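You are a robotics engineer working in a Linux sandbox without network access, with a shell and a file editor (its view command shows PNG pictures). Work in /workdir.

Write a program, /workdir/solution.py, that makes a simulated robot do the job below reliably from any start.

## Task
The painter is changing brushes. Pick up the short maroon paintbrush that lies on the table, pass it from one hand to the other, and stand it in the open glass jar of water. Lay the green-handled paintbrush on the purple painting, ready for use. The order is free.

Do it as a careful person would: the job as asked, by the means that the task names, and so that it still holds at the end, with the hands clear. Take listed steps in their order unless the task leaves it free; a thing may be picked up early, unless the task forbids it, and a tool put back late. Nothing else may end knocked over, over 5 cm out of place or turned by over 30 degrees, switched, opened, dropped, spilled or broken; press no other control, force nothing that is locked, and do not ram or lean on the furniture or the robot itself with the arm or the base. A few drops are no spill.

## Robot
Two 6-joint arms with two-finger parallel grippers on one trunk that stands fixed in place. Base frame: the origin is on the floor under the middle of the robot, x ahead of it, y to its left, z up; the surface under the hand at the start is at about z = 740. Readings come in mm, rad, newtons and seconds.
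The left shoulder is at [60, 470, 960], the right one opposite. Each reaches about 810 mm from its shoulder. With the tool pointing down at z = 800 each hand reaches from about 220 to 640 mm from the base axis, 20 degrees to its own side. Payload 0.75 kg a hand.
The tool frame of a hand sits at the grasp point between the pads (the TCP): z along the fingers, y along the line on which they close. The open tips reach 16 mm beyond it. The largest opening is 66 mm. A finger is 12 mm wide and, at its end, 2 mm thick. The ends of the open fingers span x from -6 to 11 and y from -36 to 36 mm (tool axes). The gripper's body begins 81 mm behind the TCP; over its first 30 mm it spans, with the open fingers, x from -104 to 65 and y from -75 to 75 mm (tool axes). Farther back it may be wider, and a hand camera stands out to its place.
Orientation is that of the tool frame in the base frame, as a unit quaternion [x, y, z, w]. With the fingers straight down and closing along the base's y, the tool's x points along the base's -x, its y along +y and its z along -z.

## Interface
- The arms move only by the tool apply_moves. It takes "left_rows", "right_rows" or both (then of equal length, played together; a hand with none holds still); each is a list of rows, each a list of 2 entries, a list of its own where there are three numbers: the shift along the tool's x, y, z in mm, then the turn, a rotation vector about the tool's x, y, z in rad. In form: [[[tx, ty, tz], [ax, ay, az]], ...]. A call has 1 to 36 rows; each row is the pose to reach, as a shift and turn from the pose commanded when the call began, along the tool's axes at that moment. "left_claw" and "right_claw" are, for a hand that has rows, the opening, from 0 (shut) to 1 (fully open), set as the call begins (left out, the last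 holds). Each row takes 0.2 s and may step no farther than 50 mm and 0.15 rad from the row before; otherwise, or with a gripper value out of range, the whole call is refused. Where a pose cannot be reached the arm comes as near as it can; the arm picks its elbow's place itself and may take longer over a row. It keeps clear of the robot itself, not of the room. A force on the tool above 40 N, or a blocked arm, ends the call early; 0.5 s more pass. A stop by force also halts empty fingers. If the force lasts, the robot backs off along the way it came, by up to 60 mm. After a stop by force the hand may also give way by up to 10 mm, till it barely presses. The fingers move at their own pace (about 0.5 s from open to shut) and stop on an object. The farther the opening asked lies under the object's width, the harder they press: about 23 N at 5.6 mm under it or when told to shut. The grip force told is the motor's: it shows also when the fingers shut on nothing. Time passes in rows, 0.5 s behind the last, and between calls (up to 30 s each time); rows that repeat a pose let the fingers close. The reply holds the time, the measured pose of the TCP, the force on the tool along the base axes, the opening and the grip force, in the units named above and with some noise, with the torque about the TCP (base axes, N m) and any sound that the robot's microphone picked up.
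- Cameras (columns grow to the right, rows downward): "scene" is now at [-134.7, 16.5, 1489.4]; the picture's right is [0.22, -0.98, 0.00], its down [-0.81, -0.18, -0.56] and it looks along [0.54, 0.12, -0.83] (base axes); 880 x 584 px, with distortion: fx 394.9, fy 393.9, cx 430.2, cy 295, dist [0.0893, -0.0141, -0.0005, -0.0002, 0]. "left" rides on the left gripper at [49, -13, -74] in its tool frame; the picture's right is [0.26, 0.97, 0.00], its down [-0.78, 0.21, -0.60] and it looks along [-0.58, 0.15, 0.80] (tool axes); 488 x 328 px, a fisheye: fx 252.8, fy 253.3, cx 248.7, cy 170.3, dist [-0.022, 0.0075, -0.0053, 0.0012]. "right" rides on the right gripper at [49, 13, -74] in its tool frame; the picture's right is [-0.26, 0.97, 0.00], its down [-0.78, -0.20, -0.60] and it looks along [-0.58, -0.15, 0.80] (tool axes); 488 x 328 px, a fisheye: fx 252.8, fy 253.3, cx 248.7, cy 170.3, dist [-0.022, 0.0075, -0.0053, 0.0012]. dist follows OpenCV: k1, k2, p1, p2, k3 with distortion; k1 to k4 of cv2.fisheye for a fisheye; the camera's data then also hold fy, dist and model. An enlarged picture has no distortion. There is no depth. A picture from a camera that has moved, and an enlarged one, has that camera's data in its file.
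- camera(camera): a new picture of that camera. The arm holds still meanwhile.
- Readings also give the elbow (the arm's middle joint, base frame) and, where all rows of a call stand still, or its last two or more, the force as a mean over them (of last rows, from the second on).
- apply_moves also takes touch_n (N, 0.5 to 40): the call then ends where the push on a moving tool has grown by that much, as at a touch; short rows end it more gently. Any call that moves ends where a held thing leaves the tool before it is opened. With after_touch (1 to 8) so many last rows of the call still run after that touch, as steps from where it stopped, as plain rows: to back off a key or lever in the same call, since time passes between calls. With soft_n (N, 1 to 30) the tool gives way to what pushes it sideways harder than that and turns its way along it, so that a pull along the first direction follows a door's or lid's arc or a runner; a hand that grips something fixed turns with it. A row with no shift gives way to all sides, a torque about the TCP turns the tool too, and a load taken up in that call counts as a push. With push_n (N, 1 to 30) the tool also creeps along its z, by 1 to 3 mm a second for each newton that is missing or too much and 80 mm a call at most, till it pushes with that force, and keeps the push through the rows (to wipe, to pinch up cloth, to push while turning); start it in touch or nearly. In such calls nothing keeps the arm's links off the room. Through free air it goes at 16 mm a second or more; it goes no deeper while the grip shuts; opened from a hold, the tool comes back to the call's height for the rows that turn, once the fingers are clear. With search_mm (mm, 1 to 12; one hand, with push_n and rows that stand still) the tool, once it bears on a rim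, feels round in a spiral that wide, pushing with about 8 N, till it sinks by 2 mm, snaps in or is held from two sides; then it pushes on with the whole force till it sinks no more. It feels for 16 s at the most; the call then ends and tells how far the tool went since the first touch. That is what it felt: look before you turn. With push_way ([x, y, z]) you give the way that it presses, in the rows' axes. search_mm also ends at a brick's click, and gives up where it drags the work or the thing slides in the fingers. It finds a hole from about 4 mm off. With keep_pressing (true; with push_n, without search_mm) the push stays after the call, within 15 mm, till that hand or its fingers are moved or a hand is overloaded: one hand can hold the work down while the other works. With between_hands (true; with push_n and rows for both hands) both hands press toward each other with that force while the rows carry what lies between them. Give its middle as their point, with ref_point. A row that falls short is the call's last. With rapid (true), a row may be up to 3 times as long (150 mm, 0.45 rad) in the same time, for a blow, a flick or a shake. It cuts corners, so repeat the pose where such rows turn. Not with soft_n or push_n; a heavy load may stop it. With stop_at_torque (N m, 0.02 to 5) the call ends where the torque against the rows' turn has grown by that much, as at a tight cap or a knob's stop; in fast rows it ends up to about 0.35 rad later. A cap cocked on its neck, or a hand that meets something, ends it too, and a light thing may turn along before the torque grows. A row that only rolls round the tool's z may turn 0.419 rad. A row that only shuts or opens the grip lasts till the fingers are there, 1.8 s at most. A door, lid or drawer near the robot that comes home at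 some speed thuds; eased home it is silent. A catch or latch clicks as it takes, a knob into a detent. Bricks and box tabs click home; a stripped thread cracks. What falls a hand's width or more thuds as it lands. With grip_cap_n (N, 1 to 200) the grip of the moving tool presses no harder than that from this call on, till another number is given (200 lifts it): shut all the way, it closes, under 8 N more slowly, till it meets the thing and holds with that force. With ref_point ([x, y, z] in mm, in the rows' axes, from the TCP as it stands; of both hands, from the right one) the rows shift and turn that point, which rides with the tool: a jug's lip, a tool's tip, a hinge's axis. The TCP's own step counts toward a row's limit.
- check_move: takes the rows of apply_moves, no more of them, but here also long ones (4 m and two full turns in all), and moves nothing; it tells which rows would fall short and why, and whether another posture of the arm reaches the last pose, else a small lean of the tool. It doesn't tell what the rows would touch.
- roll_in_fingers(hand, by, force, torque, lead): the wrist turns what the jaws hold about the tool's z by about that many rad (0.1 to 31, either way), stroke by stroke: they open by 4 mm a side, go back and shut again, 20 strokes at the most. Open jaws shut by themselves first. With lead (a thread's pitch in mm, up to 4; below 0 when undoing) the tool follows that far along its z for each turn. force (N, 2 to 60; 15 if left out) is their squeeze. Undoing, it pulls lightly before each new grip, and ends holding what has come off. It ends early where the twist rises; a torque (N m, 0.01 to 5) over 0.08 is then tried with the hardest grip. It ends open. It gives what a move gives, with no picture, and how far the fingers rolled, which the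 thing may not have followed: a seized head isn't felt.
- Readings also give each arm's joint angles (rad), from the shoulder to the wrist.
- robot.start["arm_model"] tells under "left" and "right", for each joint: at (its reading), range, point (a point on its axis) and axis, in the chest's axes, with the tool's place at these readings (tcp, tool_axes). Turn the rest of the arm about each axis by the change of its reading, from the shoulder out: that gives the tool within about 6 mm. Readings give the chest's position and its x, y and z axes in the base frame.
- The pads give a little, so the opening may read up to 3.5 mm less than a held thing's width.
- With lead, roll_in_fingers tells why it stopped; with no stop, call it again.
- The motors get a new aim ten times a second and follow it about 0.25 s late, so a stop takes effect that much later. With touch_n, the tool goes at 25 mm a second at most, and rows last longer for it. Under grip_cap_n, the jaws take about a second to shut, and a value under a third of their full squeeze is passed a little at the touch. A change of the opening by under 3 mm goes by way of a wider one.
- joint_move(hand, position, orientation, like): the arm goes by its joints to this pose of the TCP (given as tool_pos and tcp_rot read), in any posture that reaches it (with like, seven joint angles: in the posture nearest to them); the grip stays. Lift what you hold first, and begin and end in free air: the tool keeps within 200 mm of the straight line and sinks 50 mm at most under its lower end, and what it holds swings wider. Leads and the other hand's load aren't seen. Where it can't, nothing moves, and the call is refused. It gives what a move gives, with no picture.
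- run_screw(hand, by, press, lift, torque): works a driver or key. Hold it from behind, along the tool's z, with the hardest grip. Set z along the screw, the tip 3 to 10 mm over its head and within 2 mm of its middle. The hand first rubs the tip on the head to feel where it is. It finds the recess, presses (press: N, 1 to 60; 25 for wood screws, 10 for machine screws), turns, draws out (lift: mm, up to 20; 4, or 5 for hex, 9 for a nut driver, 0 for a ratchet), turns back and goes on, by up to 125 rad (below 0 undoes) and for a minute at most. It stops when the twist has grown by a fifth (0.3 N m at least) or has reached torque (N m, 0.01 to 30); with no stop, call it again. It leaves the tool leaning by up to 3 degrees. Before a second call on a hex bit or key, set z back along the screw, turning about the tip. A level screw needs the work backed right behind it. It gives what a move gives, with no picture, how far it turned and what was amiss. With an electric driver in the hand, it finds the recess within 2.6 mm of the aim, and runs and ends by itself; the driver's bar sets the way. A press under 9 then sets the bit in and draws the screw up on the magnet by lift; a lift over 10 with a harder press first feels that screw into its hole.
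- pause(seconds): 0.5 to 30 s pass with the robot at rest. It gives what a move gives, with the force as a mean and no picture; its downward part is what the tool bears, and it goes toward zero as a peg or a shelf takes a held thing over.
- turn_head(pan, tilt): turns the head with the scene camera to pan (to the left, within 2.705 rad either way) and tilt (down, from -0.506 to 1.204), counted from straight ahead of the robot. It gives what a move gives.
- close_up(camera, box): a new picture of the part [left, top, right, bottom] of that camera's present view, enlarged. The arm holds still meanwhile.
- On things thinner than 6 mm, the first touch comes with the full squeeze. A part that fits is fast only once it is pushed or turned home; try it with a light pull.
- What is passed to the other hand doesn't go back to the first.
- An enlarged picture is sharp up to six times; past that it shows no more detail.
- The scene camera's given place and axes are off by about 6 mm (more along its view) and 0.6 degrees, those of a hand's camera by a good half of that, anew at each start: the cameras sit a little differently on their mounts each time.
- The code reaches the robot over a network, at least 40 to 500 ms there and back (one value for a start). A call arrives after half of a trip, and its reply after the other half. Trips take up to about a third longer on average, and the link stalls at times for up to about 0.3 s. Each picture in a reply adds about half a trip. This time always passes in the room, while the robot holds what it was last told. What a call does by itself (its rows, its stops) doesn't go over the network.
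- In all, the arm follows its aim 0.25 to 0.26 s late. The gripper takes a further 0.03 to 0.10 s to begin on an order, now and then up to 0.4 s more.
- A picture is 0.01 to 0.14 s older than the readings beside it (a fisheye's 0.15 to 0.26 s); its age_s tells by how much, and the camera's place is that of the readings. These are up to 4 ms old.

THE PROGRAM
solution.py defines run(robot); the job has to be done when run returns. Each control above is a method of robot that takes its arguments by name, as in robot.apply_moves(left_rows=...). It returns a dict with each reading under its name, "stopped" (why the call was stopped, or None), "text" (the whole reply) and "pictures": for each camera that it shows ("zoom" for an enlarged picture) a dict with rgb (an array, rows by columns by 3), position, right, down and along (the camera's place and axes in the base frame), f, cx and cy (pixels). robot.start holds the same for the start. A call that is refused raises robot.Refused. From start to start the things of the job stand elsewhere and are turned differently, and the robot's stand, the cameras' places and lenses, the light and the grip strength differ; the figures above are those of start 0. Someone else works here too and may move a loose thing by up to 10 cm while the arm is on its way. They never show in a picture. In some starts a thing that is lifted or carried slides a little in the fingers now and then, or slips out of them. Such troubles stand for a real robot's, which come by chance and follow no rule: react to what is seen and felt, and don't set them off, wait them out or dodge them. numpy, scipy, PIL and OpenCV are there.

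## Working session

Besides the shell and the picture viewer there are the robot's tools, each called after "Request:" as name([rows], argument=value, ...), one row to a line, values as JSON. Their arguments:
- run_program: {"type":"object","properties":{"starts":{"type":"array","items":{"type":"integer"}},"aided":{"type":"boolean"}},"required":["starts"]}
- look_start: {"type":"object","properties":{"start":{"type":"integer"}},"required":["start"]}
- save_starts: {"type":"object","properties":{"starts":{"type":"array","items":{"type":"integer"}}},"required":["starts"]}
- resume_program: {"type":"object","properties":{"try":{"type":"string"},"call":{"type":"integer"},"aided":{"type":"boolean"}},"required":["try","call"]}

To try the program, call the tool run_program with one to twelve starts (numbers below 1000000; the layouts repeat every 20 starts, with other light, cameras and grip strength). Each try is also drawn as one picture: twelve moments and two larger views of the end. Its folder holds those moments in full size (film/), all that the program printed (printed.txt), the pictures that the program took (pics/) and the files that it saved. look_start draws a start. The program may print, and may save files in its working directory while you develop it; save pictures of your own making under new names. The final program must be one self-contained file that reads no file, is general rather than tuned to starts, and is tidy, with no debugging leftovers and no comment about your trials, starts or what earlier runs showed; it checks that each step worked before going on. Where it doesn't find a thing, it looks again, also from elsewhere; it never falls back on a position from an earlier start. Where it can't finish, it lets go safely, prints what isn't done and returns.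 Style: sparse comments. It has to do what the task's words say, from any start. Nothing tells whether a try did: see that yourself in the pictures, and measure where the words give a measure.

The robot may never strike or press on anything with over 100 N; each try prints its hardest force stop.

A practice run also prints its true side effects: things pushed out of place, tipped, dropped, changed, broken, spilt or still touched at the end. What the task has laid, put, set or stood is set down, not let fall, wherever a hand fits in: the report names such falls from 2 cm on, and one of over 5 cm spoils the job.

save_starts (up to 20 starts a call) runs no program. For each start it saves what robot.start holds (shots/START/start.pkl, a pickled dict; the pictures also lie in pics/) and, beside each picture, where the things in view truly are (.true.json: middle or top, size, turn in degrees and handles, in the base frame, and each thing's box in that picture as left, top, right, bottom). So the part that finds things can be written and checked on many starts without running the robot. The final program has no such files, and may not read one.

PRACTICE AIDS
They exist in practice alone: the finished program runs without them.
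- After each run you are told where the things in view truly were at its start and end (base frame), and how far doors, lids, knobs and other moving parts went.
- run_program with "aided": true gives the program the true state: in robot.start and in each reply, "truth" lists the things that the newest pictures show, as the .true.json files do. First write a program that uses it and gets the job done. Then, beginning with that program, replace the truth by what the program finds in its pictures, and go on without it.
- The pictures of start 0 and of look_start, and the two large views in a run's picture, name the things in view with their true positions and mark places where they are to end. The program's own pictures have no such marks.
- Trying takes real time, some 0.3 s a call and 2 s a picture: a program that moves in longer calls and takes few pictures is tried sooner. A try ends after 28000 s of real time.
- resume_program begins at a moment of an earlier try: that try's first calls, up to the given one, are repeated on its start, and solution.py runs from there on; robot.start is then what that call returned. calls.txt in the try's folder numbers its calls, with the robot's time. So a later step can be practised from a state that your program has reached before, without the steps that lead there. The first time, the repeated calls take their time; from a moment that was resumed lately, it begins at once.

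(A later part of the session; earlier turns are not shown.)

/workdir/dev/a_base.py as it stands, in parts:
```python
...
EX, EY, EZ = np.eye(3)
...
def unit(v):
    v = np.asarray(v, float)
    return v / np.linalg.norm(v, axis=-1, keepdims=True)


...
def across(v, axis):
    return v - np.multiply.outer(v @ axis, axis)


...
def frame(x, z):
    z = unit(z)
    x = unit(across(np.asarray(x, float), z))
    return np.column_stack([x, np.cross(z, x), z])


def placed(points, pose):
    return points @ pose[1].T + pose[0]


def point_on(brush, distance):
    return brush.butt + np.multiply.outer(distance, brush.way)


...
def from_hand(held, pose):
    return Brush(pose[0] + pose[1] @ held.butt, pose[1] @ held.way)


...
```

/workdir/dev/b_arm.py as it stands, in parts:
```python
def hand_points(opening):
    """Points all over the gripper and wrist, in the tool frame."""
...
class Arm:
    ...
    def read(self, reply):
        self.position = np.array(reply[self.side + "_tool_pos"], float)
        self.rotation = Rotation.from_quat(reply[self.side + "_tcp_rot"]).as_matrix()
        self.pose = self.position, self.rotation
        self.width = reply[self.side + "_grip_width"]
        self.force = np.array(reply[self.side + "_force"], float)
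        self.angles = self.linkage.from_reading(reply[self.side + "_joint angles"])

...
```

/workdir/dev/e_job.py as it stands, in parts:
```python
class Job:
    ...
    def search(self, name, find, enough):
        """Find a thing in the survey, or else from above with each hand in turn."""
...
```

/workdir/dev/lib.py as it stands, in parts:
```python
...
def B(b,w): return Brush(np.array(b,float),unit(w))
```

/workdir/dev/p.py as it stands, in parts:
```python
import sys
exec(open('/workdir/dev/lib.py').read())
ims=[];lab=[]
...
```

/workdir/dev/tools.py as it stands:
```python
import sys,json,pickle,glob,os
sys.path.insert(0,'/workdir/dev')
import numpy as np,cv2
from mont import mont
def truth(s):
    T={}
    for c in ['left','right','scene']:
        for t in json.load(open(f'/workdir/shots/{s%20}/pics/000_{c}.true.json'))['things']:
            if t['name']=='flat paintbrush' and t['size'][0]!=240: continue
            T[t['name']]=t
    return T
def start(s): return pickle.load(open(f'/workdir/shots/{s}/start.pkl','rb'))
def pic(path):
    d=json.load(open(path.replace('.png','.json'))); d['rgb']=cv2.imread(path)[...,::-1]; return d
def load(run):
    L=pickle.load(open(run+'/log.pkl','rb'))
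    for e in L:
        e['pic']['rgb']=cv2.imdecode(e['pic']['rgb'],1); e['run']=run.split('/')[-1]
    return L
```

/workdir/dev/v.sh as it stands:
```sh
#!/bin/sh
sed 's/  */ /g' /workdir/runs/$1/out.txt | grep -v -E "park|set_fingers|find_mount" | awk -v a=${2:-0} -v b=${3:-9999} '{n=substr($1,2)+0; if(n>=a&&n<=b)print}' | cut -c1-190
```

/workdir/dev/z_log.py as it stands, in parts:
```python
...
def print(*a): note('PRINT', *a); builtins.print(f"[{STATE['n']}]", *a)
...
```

Request:
run_program(starts=[60,161,262,364,466,567,669,771,878,123451,987653,555556])

```text
start 60: the program ran to its end; ended at 336 s after 209 calls; force stops 0; side effects: none; picture: runs/015_start60/film.png
truly, at the start (base frame, mm): short maroon paintbrush middle [282.0, -180.0, 744.0], turned -150.0 degrees; brush jar top [370.0, -28.0, 744.0], turned -165.0 degrees; flat paintbrush middle [255.0, 364.0, 747.0], turned 77.0 degrees; painted canvas panel middle [460.0, 230.0, 742.0], turned 180.0 degrees; glass jar middle [370.0, -28.0, 791.0], turned -165.0 degrees; sky blue paint pot middle [490.0, 469.0, 751.0], turned 116.0 degrees; lid middle [650.0, -150.0, 747.0], turned 180.0 degrees; mauve paint pot middle [532.0, 468.0, 751.0], turned 5.0 degrees; black paint pot middle [491.0, 511.0, 751.0], turned 5.0 degrees; pink paint pot middle [574.0, 467.0, 751.0], turned -32.0 degrees; grey paint pot middle [533.0, 510.0, 751.0], turned -32.0 degrees; paint palette middle [596.0, 488.0, 748.0], turned 179.0 degrees; ice blue paint pot middle [616.0, 466.0, 751.0], turned 116.0 degrees; red paint pot middle [575.0, 509.0, 751.0], turned -69.0 degrees; coral paint pot middle [617.0, 508.0, 751.0], turned 5.0 degrees; violet paint pot middle [658.0, 465.0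, 751.0], turned 42.0 degrees
truly, at the end (base frame, mm): short maroon paintbrush middle [390.0, -32.0, 842.0], turned 168.0 degrees; brush jar top [370.0, -28.0, 744.0], turned -165.0 degrees; flat paintbrush middle [453.0, 230.0, 751.0], turned 75.0 degrees; painted canvas panel middle [461.0, 230.0, 742.0], turned 180.0 degrees; sky blue paint pot middle [490.0, 469.0, 751.0], turned 116.0 degrees; black paint pot middle [491.0, 511.0, 751.0], turned 5.0 degrees; mauve paint pot middle [532.0, 468.0, 751.0], turned 5.0 degrees; grey paint pot middle [533.0, 510.0, 751.0], turned -32.0 degrees; paint rag middle [467.0, 679.0, 749.0], its own corners [[536.0, 772.0, 743.0], [401.0, 778.0, 755.0], [401.0, 583.0, 754.0], [539.0, 584.0, 750.0]], 63% lying open; pink paint pot middle [574.0, 467.0, 751.0], turned -32.0 degrees; red paint pot middle [575.0, 509.0, 751.0], turned -69.0 degrees
Done: the green brush is lying on the painting.
Done: the maroon brush is standing in the jar.

start 161: the program ran to its end; ended at 304 s after 204 calls; force stops 0; side effects: none; picture: runs/015_start161/film.png
truly, at the start (base frame, mm): short maroon paintbrush middle [484.0, -141.0, 744.0], turned -128.0 degrees; flat paintbrush middle [328.0, 511.0, 747.0], turned 4.0 degrees; painted canvas panel middle [460.0, 230.0, 742.0], turned 180.0 degrees; sky blue paint pot middle [490.0, 469.0, 751.0], turned 116.0 degrees; mauve paint pot middle [532.0, 468.0, 751.0], turned 5.0 degrees; glass jar middle [344.0, -83.0, 791.0], turned 89.0 degrees; black paint pot middle [491.0, 511.0, 751.0], turned 5.0 degrees; pink paint pot middle [574.0, 467.0, 751.0], turned -32.0 degrees; grey paint pot middle [533.0, 510.0, 751.0], turned -32.0 degrees;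 red paint pot middle [575.0, 509.0, 751.0], turned -69.0 degrees; paint palette middle [596.0, 488.0, 748.0], turned 179.0 degrees; ice blue paint pot middle [616.0, 466.0, 751.0], turned 116.0 degrees; coral paint pot middle [617.0, 508.0, 751.0], turned 5.0 degrees; violet paint pot middle [658.0, 465.0, 751.0], turned 42.0 degrees; cream paint pot middle [659.0, 507.0, 751.0], turned 5.0 degrees; brown paint pot middle [700.0, 465.0, 751.0], turned 5.0 degrees
truly, at the end (base frame, mm): short maroon paintbrush middle [332.0, -68.0, 842.0], turned -45.0 degrees; brush jar top [344.0, -83.0, 744.0], turned 89.0 degrees; flat paintbrush middle [466.0, 229.0, 751.0], turned 44.0 degrees; painted canvas panel middle [461.0, 229.0, 742.0], turned 180.0 degrees; sky blue paint pot middle [490.0, 469.0, 751.0], turned 116.0 degrees; black paint pot middle [491.0, 511.0, 751.0], turned 5.0 degrees; mauve paint pot middle [532.0, 468.0, 751.0], turned 5.0 degrees; grey paint pot middle [533.0, 510.0, 751.0], turned -32.0 degrees; paint rag middle [467.0, 679.0, 749.0], its own corners [[536.0, 772.0, 743.0], [401.0, 778.0, 755.0], [401.0, 583.0, 754.0], [539.0, 584.0, 750.0]], 63% lying open; pink paint pot middle [574.0, 467.0, 751.0], turned -32.0 degrees; red paint pot middle [575.0, 509.0, 751.0], turned -69.0 degrees; paint palette middle [596.0, 488.0, 748.0], turned 179.0 degrees
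Done: the green brush is lying on the painting.
Done: the maroon brush is standing in the jar.

start 262: the program ran to its end; ended at 352 s after 217 calls; force stops 0; side effects: none; picture: runs/015_start262/film.png
truly, at the start (base frame, mm): short maroon paintbrush middle [448.0, -269.0, 744.0], turned -136.0 degrees; brush jar top [521.0, -51.0, 744.0], turned -65.0 degrees; flat paintbrush middle [357.0, 589.0, 747.0], turned 69.0 degrees; painted canvas panel middle [560.0, 230.0, 742.0], turned 180.0 degrees; glass jar middle [521.0, -51.0, 791.0], turned -65.0 degrees; sky blue paint pot middle [590.0, 469.0, 751.0], turned 116.0 degrees; black paint pot middle [591.0, 511.0, 751.0], turned 5.0 degrees; mauve paint pot middle [632.0, 468.0, 751.0], turned 5.0 degrees; grey paint pot middle [633.0, 510.0, 751.0], turned -32.0 degrees; pink paint pot middle [674.0, 467.0, 751.0], turned -32.0 degrees
truly, at the end (base frame, mm): short maroon paintbrush middle [537.0, -63.0, 841.0], turned 151.0 degrees; brush jar top [521.0, -51.0, 744.0], turned -65.0 degrees; flat paintbrush middle [564.0, 223.0, 751.0], turned 62.0 degrees; painted canvas panel middle [555.0, 232.0, 742.0], turned 180.0 degrees; sky blue paint pot middle [590.0, 469.0, 751.0], turned 116.0 degrees; black paint pot middle [591.0, 511.0, 751.0], turned 5.0 degrees
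Done: the green brush is lying on the painting.
Done: the maroon brush is standing in the jar.

start 364: the program ran to its end; ended at 313 s after 190 calls; force stops 0; side effects: none; picture: runs/015_start364/film.png
truly, at the start (base frame, mm): short maroon paintbrush middle [596.0, -260.0, 744.0], turned -39.0 degrees; brush jar top [474.0, 28.0, 744.0], turned -12.0 degrees; flat paintbrush middle [268.0, 325.0, 747.0], turned -95.0 degrees; painted canvas panel middle [460.0, 280.0, 742.0], turned -180.0 degrees; glass jar middle [474.0, 28.0, 791.0], turned -12.0 degrees; sky blue paint pot middle [490.0, 519.0, 751.0], turned 116.0 degrees; mauve paint pot middle [532.0, 518.0, 751.0], turned 5.0 degrees; lid middle [650.0, -100.0, 747.0], turned -180.0 degrees; black paint pot middle [491.0, 561.0, 751.0], turned 5.0 degrees; pink paint pot middle [574.0, 517.0, 751.0], turned -32.0 degrees; grey paint pot middle [533.0, 560.0, 751.0], turned -32.0 degrees; ice blue paint pot middle [616.0, 517.0, 751.0], turned 116.0 degrees; paint palette middle [596.0, 538.0, 748.0], turned 179.0 degrees; red paint pot middle [575.0, 559.0, 751.0], turned -69.0 degrees
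truly, at the end (base frame, mm): short maroon paintbrush middle [457.0, 38.0, 842.0], turned -34.0 degrees; brush jar top [474.0, 28.0, 744.0], turned -12.0 degrees; flat paintbrush middle [469.0, 300.0, 751.0], turned -90.0 degrees; painted canvas panel middle [461.0, 280.0, 742.0], turned 180.0 degrees; sky blue paint pot middle [490.0, 519.0, 751.0], turned 116.0 degrees; black paint pot middle [491.0, 561.0, 751.0], turned 5.0 degrees; mauve paint pot middle [532.0, 518.0, 751.0], turned 5.0 degrees; grey paint pot middle [533.0, 560.0, 751.0], turned -32.0 degrees; pink paint pot middle [574.0, 517.0, 751.0], turned -32.0 degrees; red paint pot middle [575.0, 559.0, 751.0], turned -69.0 degrees
Done: the green brush is lying on the painting.
Done: the maroon brush is standing in the jar.

start 466: the program ran to its end; ended at 319 s after 198 calls; force stops 0; side effects: none; picture: runs/015_start466/film.png
truly, at the start (base frame, mm): short maroon paintbrush middle [348.0, -153.0, 744.0], turned -147.0 degrees; brush jar top [318.0, -23.0, 744.0], turned 1.0 degrees; flat paintbrush middle [295.0, 551.0, 747.0], turned 99.0 degrees; painted canvas panel middle [460.0, 230.0, 742.0], turned 180.0 degrees; glass jar middle [318.0, -23.0, 791.0], turned 1.0 degrees; sky blue paint pot middle [490.0, 469.0, 751.0], turned 116.0 degrees; black paint pot middle [491.0, 511.0, 751.0], turned 5.0 degrees; mauve paint pot middle [532.0, 468.0, 751.0], turned 5.0 degrees; grey paint pot middle [533.0, 510.0, 751.0], turned -32.0 degrees; pink paint pot middle [574.0, 467.0, 751.0], turned -32.0 degrees; red paint pot middle [575.0, 509.0, 751.0], turned -69.0 degrees; paint palette middle [596.0, 488.0, 748.0], turned 179.0 degrees; ice blue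 paint pot middle [616.0, 466.0, 751.0], turned 116.0 degrees; coral paint pot middle [617.0, 508.0, 751.0], turned 5.0 degrees; violet paint pot middle [658.0, 465.0, 751.0], turned 42.0 degrees; rinse bowl middle [591.0, 613.0, 766.0], turned -145.0 degrees
truly, at the end (base frame, mm): short maroon paintbrush middle [304.0, -9.0, 842.0], turned -40.0 degrees; brush jar top [318.0, -23.0, 744.0], turned 1.0 degrees; flat paintbrush middle [449.0, 232.0, 751.0], turned 103.0 degrees; painted canvas panel middle [463.0, 231.0, 742.0], turned 180.0 degrees; sky blue paint pot middle [490.0, 469.0, 751.0], turned 116.0 degrees; black paint pot middle [491.0, 511.0, 751.0], turned 5.0 degrees; mauve paint pot middle [532.0, 468.0, 751.0], turned 5.0 degrees; grey paint pot middle [533.0, 510.0, 751.0], turned -32.0 degrees; paint rag middle [467.0, 679.0, 749.0], its own corners [[536.0, 772.0, 743.0], [401.0, 778.0, 755.0], [401.0, 583.0, 754.0], [539.0, 584.0, 750.0]], 63% lying open; pink paint pot middle [574.0, 467.0, 751.0], turned -32.0 degrees; red paint pot middle [575.0, 509.0, 751.0], turned -69.0 degrees
Done: the green brush is lying on the painting.
Done: the maroon brush is standing in the jar.

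start 567: the program ran to its end; ended at 297 s after 196 calls; force stops 0; side effects: none; picture: runs/015_start567/film.png
truly, at the start (base frame, mm): short maroon paintbrush middle [311.0, -128.0, 744.0], turned -147.0 degrees; brush jar top [557.0, -21.0, 744.0], turned 25.0 degrees; flat paintbrush middle [287.0, 146.0, 747.0], turned -115.0 degrees; painted canvas panel middle [510.0, 230.0, 742.0], turned 180.0 degrees; glass jar middle [557.0, -21.0, 791.0], turned 25.0 degrees; sky blue paint pot middle [540.0, 469.0, 751.0], turned 116.0 degrees; mauve paint pot middle [582.0, 468.0, 751.0], turned 5.0 degrees; black paint pot middle [541.0, 511.0, 751.0], turned 5.0 degrees; pink paint pot middle [624.0, 467.0, 751.0], turned -32.0 degrees; grey paint pot middle [583.0, 510.0, 751.0], turned -32.0 degrees; lid middle [700.0, -150.0, 747.0], turned 180.0 degrees; ice blue paint pot middle [666.0, 466.0, 751.0], turned 116.0 degrees; paint palette middle [646.0, 488.0, 748.0], turned 179.0 degrees; red paint pot middle [625.0, 509.0, 751.0], turned -69.0 degrees
truly, at the end (base frame, mm): short maroon paintbrush middle [574.0, -32.0, 842.0], turned 147.0 degrees; brush jar top [557.0, -21.0, 744.0], turned 25.0 degrees; flat paintbrush middle [519.0, 234.0, 751.0], turned -119.0 degrees; painted canvas panel middle [506.0, 232.0, 742.0], turned -180.0 degrees; sky blue paint pot middle [540.0, 469.0, 751.0], turned 116.0 degrees; black paint pot middle [541.0, 511.0, 751.0], turned 5.0 degrees; mauve paint pot middle [582.0, 468.0, 751.0], turned 5.0 degrees; grey paint pot middle [583.0, 510.0, 751.0], turned -32.0 degrees; paint rag middle [517.0, 679.0, 749.0], its own corners [[586.0, 772.0, 743.0], [451.0, 778.0, 755.0],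 [451.0, 583.0, 754.0], [589.0, 584.0, 750.0]], 63% lying open
Done: the green brush is lying on the painting.
Done: the maroon brush is standing in the jar.

start 669: the program ran to its end; ended at 317 s after 205 calls; force stops 0; side effects: none; picture: runs/015_start669/film.png
truly, at the start (base frame, mm): short maroon paintbrush middle [496.0, -154.0, 744.0], turned -162.0 degrees; brush jar top [364.0, -11.0, 744.0], turned -124.0 degrees; flat paintbrush middle [309.0, 341.0, 747.0], turned -90.0 degrees; painted canvas panel middle [510.0, 230.0, 742.0], turned 180.0 degrees; glass jar middle [364.0, -11.0, 791.0], turned -124.0 degrees; sky blue paint pot middle [540.0, 469.0, 751.0], turned 116.0 degrees; mauve paint pot middle [582.0, 468.0, 751.0], turned 5.0 degrees; black paint pot middle [541.0, 511.0, 751.0], turned 5.0 degrees; pink paint pot middle [624.0, 467.0, 751.0], turned -32.0 degrees; grey paint pot middle [583.0, 510.0, 751.0], turned -32.0 degrees; paint palette middle [646.0, 488.0, 748.0], turned 179.0 degrees; ice blue paint pot middle [666.0, 466.0, 751.0], turned 116.0 degrees; red paint pot middle [625.0, 509.0, 751.0], turned -69.0 degrees; coral paint pot middle [667.0, 508.0, 751.0], turned 5.0 degrees; violet paint pot middle [708.0, 465.0, 751.0], turned 42.0 degrees; cream paint pot middle [709.0, 507.0, 751.0], turned 5.0 degrees
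truly, at the end (base frame, mm): short maroon paintbrush middle [380.0, -22.0, 841.0], turned 160.0 degrees; brush jar top [364.0, -11.0, 744.0], turned -124.0 degrees; flat paintbrush middle [524.0, 238.0, 751.0], turned -94.0 degrees; painted canvas panel middle [509.0, 231.0, 742.0], turned -180.0 degrees; sky blue paint pot middle [540.0, 469.0, 751.0], turned 116.0 degrees; black paint pot middle [541.0, 511.0, 751.0], turned 5.0 degrees; mauve paint pot middle [582.0, 468.0, 751.0], turned 5.0 degrees; grey paint pot middle [583.0, 510.0, 751.0], turned -32.0 degrees
Done: the green brush is lying on the painting.
Done: the maroon brush is standing in the jar.

start 771: the program ran to its end; ended at 460 s after 236 calls; force stops 0; side effects: none; picture: runs/015_start771/film.png
truly, at the start (base frame, mm): short maroon paintbrush middle [650.0, -218.0, 744.0], turned 1.0 degrees; brush jar top [513.0, -31.0, 744.0], turned 4.0 degrees; flat paintbrush middle [312.0, 223.0, 747.0], turned -94.0 degrees; painted canvas panel middle [510.0, 230.0, 742.0], turned 180.0 degrees; glass jar middle [513.0, -31.0, 791.0], turned 4.0 degrees; sky blue paint pot middle [540.0, 469.0, 751.0], turned 116.0 degrees; mauve paint pot middle [582.0, 468.0, 751.0], turned 5.0 degrees
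truly, at the end (base frame, mm): short maroon paintbrush middle [531.0, -40.0, 841.0], turned 163.0 degrees; brush jar top [513.0, -31.0, 744.0], turned 4.0 degrees; flat paintbrush middle [529.0, 235.0, 751.0], turned -89.0 degrees; painted canvas panel middle [513.0, 230.0, 742.0], turned -180.0 degrees; sky blue paint pot middle [540.0, 469.0, 751.0], turned 116.0 degrees; black paint pot middle [541.0, 511.0, 751.0], turned 5.0 degrees; mauve paint pot middle [582.0, 468.0, 751.0], turned 5.0 degrees; grey paint pot middle [583.0, 510.0, 751.0], turned -32.0 degrees
Setback: the left hand does not see the brush held out to it
Done: the green brush is lying on the painting.
Done: the maroon brush is standing in the jar.

start 878: the program ran to its end; ended at 380 s after 220 calls; force stops 0; side effects: none; picture: runs/015_start878/film.png
truly, at the start (base frame, mm): short maroon paintbrush middle [536.0, -229.0, 744.0], turned -21.0 degrees; brush jar top [512.0, -107.0, 744.0], turned -116.0 degrees; flat paintbrush middle [306.0, 373.0, 747.0], turned -79.0 degrees; painted canvas panel middle [510.0, 230.0, 742.0], turned 180.0 degrees; glass jar middle [512.0, -107.0, 791.0], turned -116.0 degrees; sky blue paint pot middle [540.0, 469.0, 751.0], turned 116.0 degrees; mauve paint pot middle [582.0, 468.0, 751.0], turned 5.0 degrees; black paint pot middle [541.0, 511.0, 751.0], turned 5.0 degrees; pink paint pot middle [624.0, 467.0, 751.0], turned -32.0 degrees; grey paint pot middle [583.0, 510.0, 751.0], turned -32.0 degrees; lid middle [700.0, -150.0, 747.0], turned 180.0 degrees; red paint pot middle [625.0, 509.0, 751.0], turned -69.0 degrees; paint palette middle [646.0, 488.0, 748.0], turned 179.0 degrees; ice blue paint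 pot middle [666.0, 466.0, 751.0], turned 116.0 degrees; coral paint pot middle [667.0, 508.0, 751.0], turned 5.0 degrees; violet paint pot middle [708.0, 465.0, 751.0], turned 42.0 degrees
truly, at the end (base frame, mm): short maroon paintbrush middle [495.0, -102.0, 839.0], turned -11.0 degrees; brush jar top [512.0, -107.0, 744.0], turned -116.0 degrees; flat paintbrush middle [515.0, 234.0, 751.0], turned -77.0 degrees; painted canvas panel middle [506.0, 228.0, 742.0], turned 180.0 degrees; sky blue paint pot middle [540.0, 469.0, 751.0], turned 116.0 degrees; black paint pot middle [541.0, 511.0, 751.0], turned 5.0 degrees; mauve paint pot middle [582.0, 468.0, 751.0], turned 5.0 degrees; grey paint pot middle [583.0, 510.0, 751.0], turned -32.0 degrees; paint rag middle [517.0, 679.0, 749.0], its own corners [[586.0, 772.0, 743.0], [451.0, 778.0, 755.0], [451.0, 583.0, 754.0], [589.0, 584.0, 750.0]], 63% lying open
Done: the green brush is lying on the painting.
Done: the maroon brush is standing in the jar.

start 123451: the program ran to its end; ended at 558 s after 298 calls; force stops 0; side effects: none; picture: runs/015_start123451/film.png
truly, at the start (base frame, mm): short maroon paintbrush middle [650.0, -218.0, 744.0], turned 1.0 degrees; brush jar top [513.0, -31.0, 744.0], turned 4.0 degrees; flat paintbrush middle [312.0, 223.0, 747.0], turned -94.0 degrees; painted canvas panel middle [510.0, 230.0, 742.0], turned 180.0 degrees; sky blue paint pot middle [540.0, 469.0, 751.0], turned 116.0 degrees; mauve paint pot middle [582.0, 468.0, 751.0], turned 5.0 degrees; black paint pot middle [541.0, 511.0, 751.0], turned 5.0 degrees; pink paint pot middle [624.0, 467.0, 751.0], turned -32.0 degrees; grey paint pot middle [583.0, 510.0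, 751.0], turned -32.0 degrees; glass jar middle [513.0, -31.0, 791.0], turned 4.0 degrees; ice blue paint pot middle [666.0, 466.0, 751.0], turned 116.0 degrees; paint palette middle [646.0, 488.0, 748.0], turned 179.0 degrees; red paint pot middle [625.0, 509.0, 751.0], turned -69.0 degrees; coral paint pot middle [667.0, 508.0, 751.0], turned 5.0 degrees; violet paint pot middle [708.0, 465.0, 751.0], turned 42.0 degrees; cream paint pot middle [709.0, 507.0, 751.0], turned 5.0 degrees
truly, at the end (base frame, mm): short maroon paintbrush middle [532.0, -35.0, 841.0], turned 171.0 degrees; brush jar top [513.0, -31.0, 744.0], turned 4.0 degrees; flat paintbrush middle [514.0, 233.0, 751.0], turned -86.0 degrees; painted canvas panel middle [522.0, 230.0, 742.0], turned -180.0 degrees; sky blue paint pot middle [540.0, 469.0, 751.0], turned 116.0 degrees; black paint pot middle [541.0, 511.0, 751.0], turned 5.0 degrees; mauve paint pot middle [582.0, 468.0, 751.0], turned 5.0 degrees; grey paint pot middle [583.0, 510.0, 751.0], turned -32.0 degrees
Setback: the grip left no room for the other hand, so the brush was laid down anew
Done: the green brush is lying on the painting.
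Done: the maroon brush is standing in the jar.

start 987653: the program ran to its end; ended at 308 s after 200 calls; force stops 0; side effects: none; picture: runs/015_start987653/film.png
truly, at the start (base frame, mm): short maroon paintbrush middle [289.0, -414.0, 744.0], turned -130.0 degrees; brush jar top [305.0, -266.0, 744.0], turned -116.0 degrees; flat paintbrush middle [613.0, 241.0, 747.0], turned 29.0 degrees; painted canvas panel middle [523.0, -127.0, 742.0], turned 135.0 degrees; glass jar middle [305.0, -266.0, 791.0], turned -116.0 degrees; lid middle [389.0, -530.0, 747.0], turned 135.0 degrees; flat paintbrush middle [370.0, -791.0, 853.0], turned -1.0 degrees; flat paintbrush middle [344.0, -778.0, 832.0], turned 56.0 degrees; round paintbrush middle [322.0, -774.0, 834.0], turned 109.0 degrees; flat paintbrush middle [298.0, -790.0, 864.0], turned 159.0 degrees; flat paintbrush middle [360.0, -804.0, 827.0], turned -29.0 degrees
truly, at the end (base frame, mm): short maroon paintbrush middle [305.0, -247.0, 840.0], turned -82.0 degrees; flat paintbrush middle [476.0, -33.0, 751.0], turned 31.0 degrees; painted canvas panel middle [517.0, -117.0, 742.0], turned 135.0 degrees; lid middle [389.0, -530.0, 747.0], turned 135.0 degrees; glass jar middle [305.0, -266.0, 791.0], turned -116.0 degrees; flat paintbrush middle [298.0, -790.0, 864.0], turned 159.0 degrees; round paintbrush middle [322.0, -774.0, 834.0], turned 109.0 degrees; flat paintbrush middle [370.0, -791.0, 853.0], turned -1.0 degrees; flat paintbrush middle [344.0, -778.0, 832.0], turned 56.0 degrees; tablet middle [677.0, 647.0, 1034.0], turned 137.0 degrees; flat paintbrush middle [303.0, -810.0, 827.0], turned 174.0 degrees; long maroon paintbrush middle [302.0, -840.0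, 880.0], turned -143.0 degrees; flat paintbrush middle [360.0, -804.0, 827.0], turned -29.0 degrees; flat paintbrush middle [309.0, -820.0, 823.0], turned -162.0 degrees; round paintbrush middle [352.0, -828.0, 835.0], turned -38.0 degrees
Done: the green brush is lying on the painting.
Done: the maroon brush is standing in the jar.

start 555556: the program ran to its end; ended at 322 s after 199 calls; force stops 0; side effects: none; picture: runs/015_start555556/film.png
truly, at the start (base frame, mm): short maroon paintbrush middle [449.0, -168.0, 744.0], turned -10.0 degrees; brush jar top [349.0, -68.0, 744.0], turned 130.0 degrees; flat paintbrush middle [230.0, 290.0, 747.0], turned -70.0 degrees; painted canvas panel middle [460.0, 280.0, 742.0], turned 180.0 degrees; glass jar middle [349.0, -68.0, 791.0], turned 130.0 degrees; sky blue paint pot middle [490.0, 519.0, 751.0], turned 116.0 degrees; mauve paint pot middle [532.0, 518.0, 751.0], turned 5.0 degrees; pink paint pot middle [574.0, 517.0, 751.0], turned -32.0 degrees; black paint pot middle [491.0, 561.0, 751.0], turned 5.0 degrees; lid middle [650.0, -100.0, 747.0], turned 180.0 degrees; grey paint pot middle [533.0, 560.0, 751.0], turned -32.0 degrees; ice blue paint pot middle [616.0, 516.0, 751.0], turned 116.0 degrees; paint palette middle [596.0, 538.0, 748.0], turned 179.0 degrees; red paint pot middle [575.0, 559.0, 751.0], turned -69.0 degrees; violet paint pot middle [658.0, 515.0, 751.0], turned 42.0 degrees; coral paint pot middle [617.0, 558.0, 751.0], turned 5.0 degrees
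truly, at the end (base frame, mm): short maroon paintbrush middle [366.0, -78.0, 843.0], turned 147.0 degrees; brush jar top [349.0, -68.0, 744.0], turned 130.0 degrees; flat paintbrush middle [462.0, 252.0, 751.0], turned -70.0 degrees; painted canvas panel middle [461.0, 279.0, 742.0], turned 180.0 degrees; sky blue paint pot middle [490.0, 519.0, 751.0], turned 116.0 degrees; black paint pot middle [491.0, 561.0, 751.0], turned 5.0 degrees; mauve paint pot middle [532.0, 518.0, 751.0], turned 5.0 degrees; grey paint pot middle [533.0, 560.0, 751.0], turned -32.0 degrees; pink paint pot middle [574.0, 517.0, 751.0], turned -32.0 degrees; red paint pot middle [575.0, 559.0, 751.0], turned -69.0 degrees
Done: the green brush is lying on the painting.
Done: the maroon brush is standing in the jar.
```

```bash
cd /workdir; cp solution.py dev/good_015.py; ls runs/015_start771/pics/*.png | xargs -n1 basename | tr '\n' ' '; echo; ls runs/015_start123451/pics/*.png | xargs -n1 basename | tr '\n' ' '
```

```text
000_left.png 000_right.png 000_scene.png 012_scene.png 013_zoom.png 014_zoom.png 018_zoom.png 019_left.png 028_left.png 037_left.png 040_left.png 070_left.png 071_zoom.png 076_zoom.png 077_left.png 102_scene.png 103_zoom.png 104_zoom.png 108_zoom.png 109_right.png 120_right.png 123_right.png 147_right.png 148_zoom.png 154_right.png 158_left.png 169_right.png 170_zoom.png 176_right.png 180_left.png 184_zoom.png 188_zoom.png 203_left.png 204_zoom.png 211_left.png 218_zoom.png 219_zoom.png 224_zoom.png 225_zoom.png 230_zoom.png 231_zoom.png 270_scene.png 271_zoom.png 272_zoom.png 273_zoom.png 
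000_left.png 000_right.png 000_scene.png 015_scene.png 016_zoom.png 017_zoom.png 021_zoom.png 022_left.png 032_left.png 041_left.png 069_left.png 070_zoom.png 074_zoom.png 076_left.png 104_scene.png 105_zoom.png 106_zoom.png 110_zoom.png 111_right.png 121_right.png 125_right.png 146_right.png 147_zoom.png 154_right.png 187_scene.png 188_zoom.png 189_zoom.png 193_zoom.png 194_right.png 202_right.png 209_right.png 217_right.png 240_right.png 241_zoom.png 247_right.png 250_left.png 255_zoom.png 261_zoom.png 275_left.png 276_zoom.png 282_left.png 289_zoom.png 290_zoom.png 296_zoom.png 297_zoom.png 304_zoom.png 305_zoom.png 336_scene.png 337_zoom.png 338_zoom.png 339_zoom.png 
```

View /workdir/runs/015_start771/film.png

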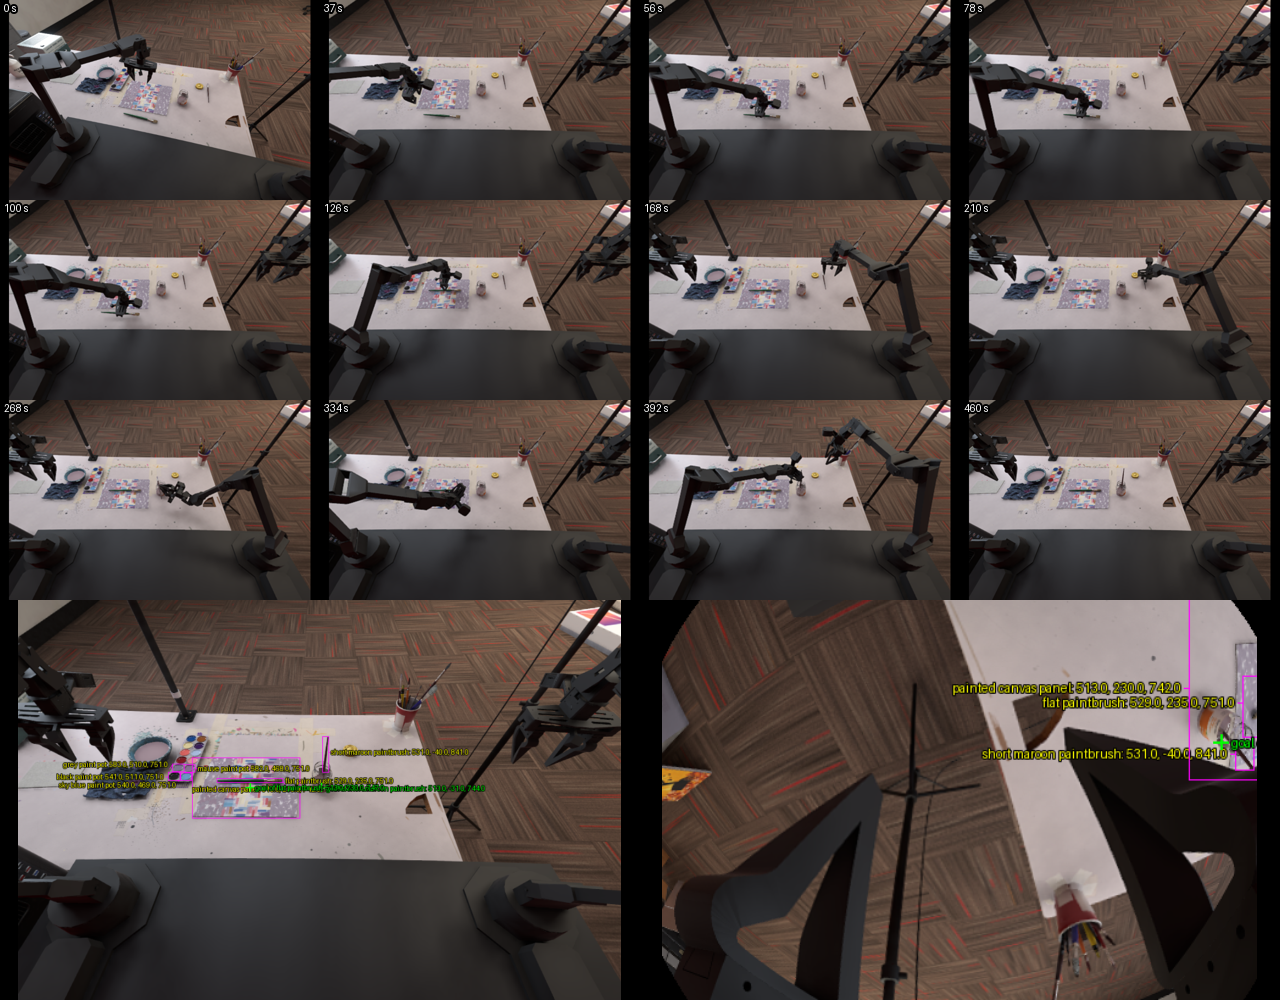

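```bash
cd /workdir; python3 - <<'E'
import cv2,numpy as np
f=['015_start771/pics/'+n for n in ('158_left','180_left','184_zoom','188_zoom')]+['015_start123451/pics/'+n for n in ('125_right','146_right')]
ims=[cv2.resize(cv2.imread('/workdir/runs/'+x+'.png'),(488,328)) for x in f]
cv2.imwrite('/tmp/m.png',np.vstack([np.hstack(ims[:3]),np.hstack(ims[3:])]))
E
cat runs/015_start771/pics/158_left.json | tr -d ' \n' | cut -c1-600; echo; sed -n '125,140p' runs/015_start771/calls.txt | cut -c1-150
```

```text
{"position":[291.9,57.9,1043.0],"right":[0.4478,-0.697,0.56],"down":[-0.8929,-0.3156,0.3213],"along":[-0.0472,-0.6439,-0.7637],"f":252.8,"cx":248.7,"cy":170.3,"fy":253.3,"dist":[-0.022,0.0075,-0.0053,0.0012],"model":"fisheye","age_s":0.207}

125 234.5 s pause
126 242.4 s apply_moves
127 243.8 s pause
128 244.3 s camera
129 252.4 s apply_moves
130 253.8 s pause
131 254.2 s camera
132 256.1 s pause
133 257.6 s apply_moves
134 259.7 s apply_moves
135 261.1 s pause
136 268.4 s apply_moves
137 269.8 s pause
138 270.9 s joint_move
139 272.3 s pause
140 273.8 s pause
```

View /tmp/m.png

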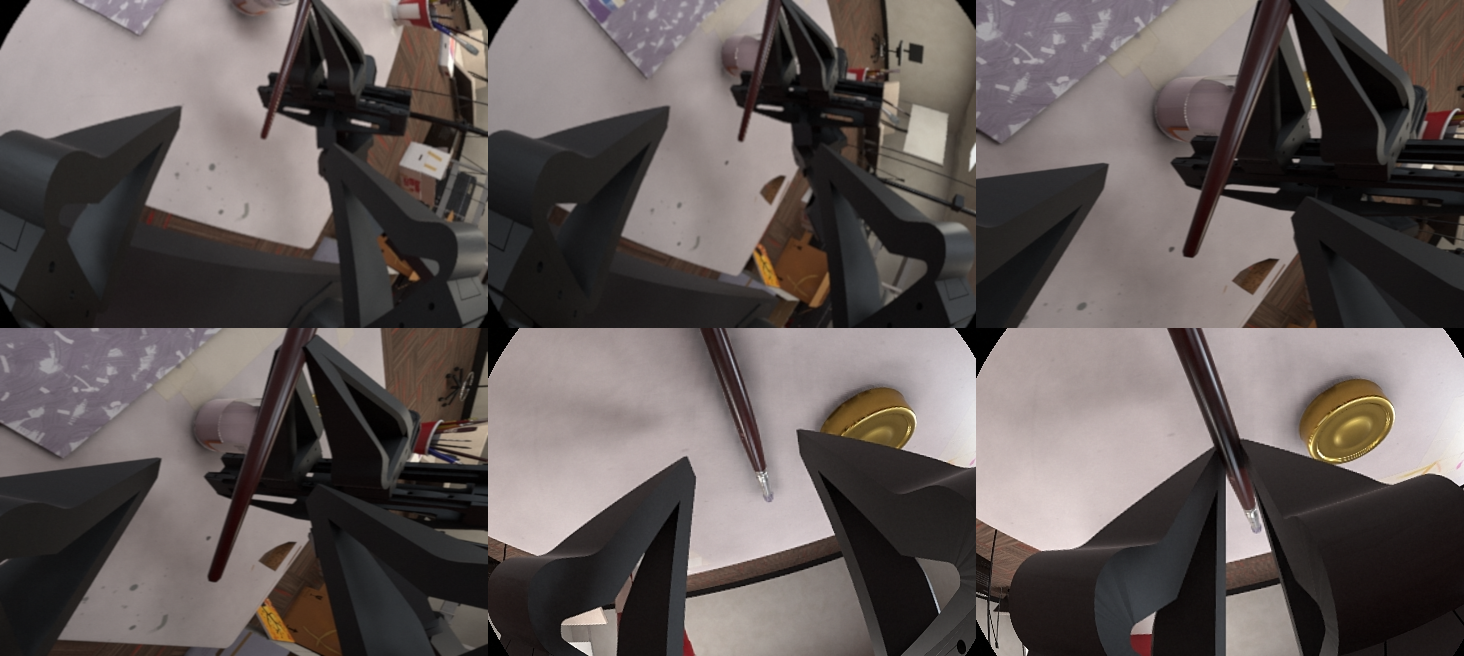

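```bash
cd /workdir; cat > /tmp/ho.py <<'E'
import os,re,sys
exec(open('/workdir/dev/lib.py').read())
num=lambda s:np.array(s.split(),float)
P=r'\(\[(.*?)\] x\[(.*?)\]z\[(.*?)\]\)'
def hidden(brush,giving,eye):
    a=unit(placed(hand_points(8),giving)-eye)
    return np.mean(cKDTree(a).query(unit(point_on(brush,np.arange(0,101,5))-eye))[0]<0.06)
out=[]
for r in sorted(sum((glob.glob('runs/'+a+'*') for a in sys.argv[1:]),[])):
    if not os.path.exists(r+'/out.txt'): continue
    on=False
    for l in open(r+'/out.txt'):
        m=re.search(r'check_hold (\w+) .*B\(\[(.*?)\],\[(.*?)\]',l)
        if m: held=B(num(m[2]),num(m[3])); side=m[1]
        m=re.search(r'plan_handover +-> \('+P+' '+P,l)
        if m:
            g,t=[(num(m[i]),frame(num(m[i+1]),num(m[i+2]))) for i in (1,4)]; b=from_hand(held,g)
            eye=np.array([49,-13 if side=='right' else 13,-74.])
            sp=np.degrees(np.arccos(unit(across(g[1][:,2],b.way))@unit(across(t[1][:,2],b.way))))
            out.append([r[5:].replace('start',''),side[0],'sl%.1f'%held.way[2],'sp%d'%round(sp),'hid %.2f %.2f |'%tuple(hidden(b,g,placed(eye-k*EZ,t)) for k in (80,0))]); on=1
        m=re.search(r'sight_brush pic\d+ m -> \(([\d.]+)',l)
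        if m and on:
            if 1<on<5: out[-1].append(m[1])
            on+=1
for o in sorted(out,key=lambda o:o[5:]): print(*o)
E
python3 /tmp/ho.py 009 01 | awk 'NF>8' | awk 'NR<15||NR%8==0'
```

```text
011_1 r sl-0.0 sp90 hid 0.00 0.00 | 0.00 0.00 0.00
012_1 r sl-0.0 sp90 hid 0.00 0.00 | 0.00 0.00 0.00
013_1 r sl-0.0 sp90 hid 0.00 0.00 | 0.47 0.29
011_15 r sl0.0 sp90 hid 0.00 0.00 | 0.49 0.64 0.63
013_18 r sl0.1 sp90 hid 0.00 0.00 | 0.50 0.61 0.65
014_2011 r sl-0.1 sp90 hid 0.10 0.00 | 0.50 0.63 0.64
012_16 r sl0.0 sp90 hid 0.00 0.00 | 0.51 0.39
013_11 l sl0.2 sp105 hid 0.14 0.10 | 0.51 0.56 0.58
012_2 r sl-0.0 sp90 hid 0.00 0.00 | 0.52 0.65 0.65
010_49 r sl-0.0 sp90 hid 0.00 0.00 | 0.55 0.53 0.63
010_48 r sl0.1 sp105 hid 0.00 0.00 | 0.55 0.62 0.64
014_6015 r sl0.0 sp90 hid 0.00 0.00 | 0.55 0.68 0.64
010_40 r sl0.0 sp90 hid 0.10 0.05 | 0.56 0.58 0.60
012_16 l sl0.2 sp120 hid 0.24 0.19 | 0.56 0.59 0.58
014_9013 r sl0.0 sp90 hid 0.00 0.00 | 0.57 0.65 0.64
010_58 r sl0.0 sp90 hid 0.00 0.00 | 0.61 0.63 0.64
010_53 r sl0.0 sp90 hid 0.00 0.00 | 0.64 0.64 0.64
011_17 r sl-0.0 sp90 hid 0.00 0.00 | 0.65 0.65 0.64
010_46 r sl-0.1 sp90 hid 0.00 0.00 | 0.67 0.64 0.66
011_12 r sl-0.2 sp105 hid 0.00 0.00 | 0.70 0.62 0.63
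```

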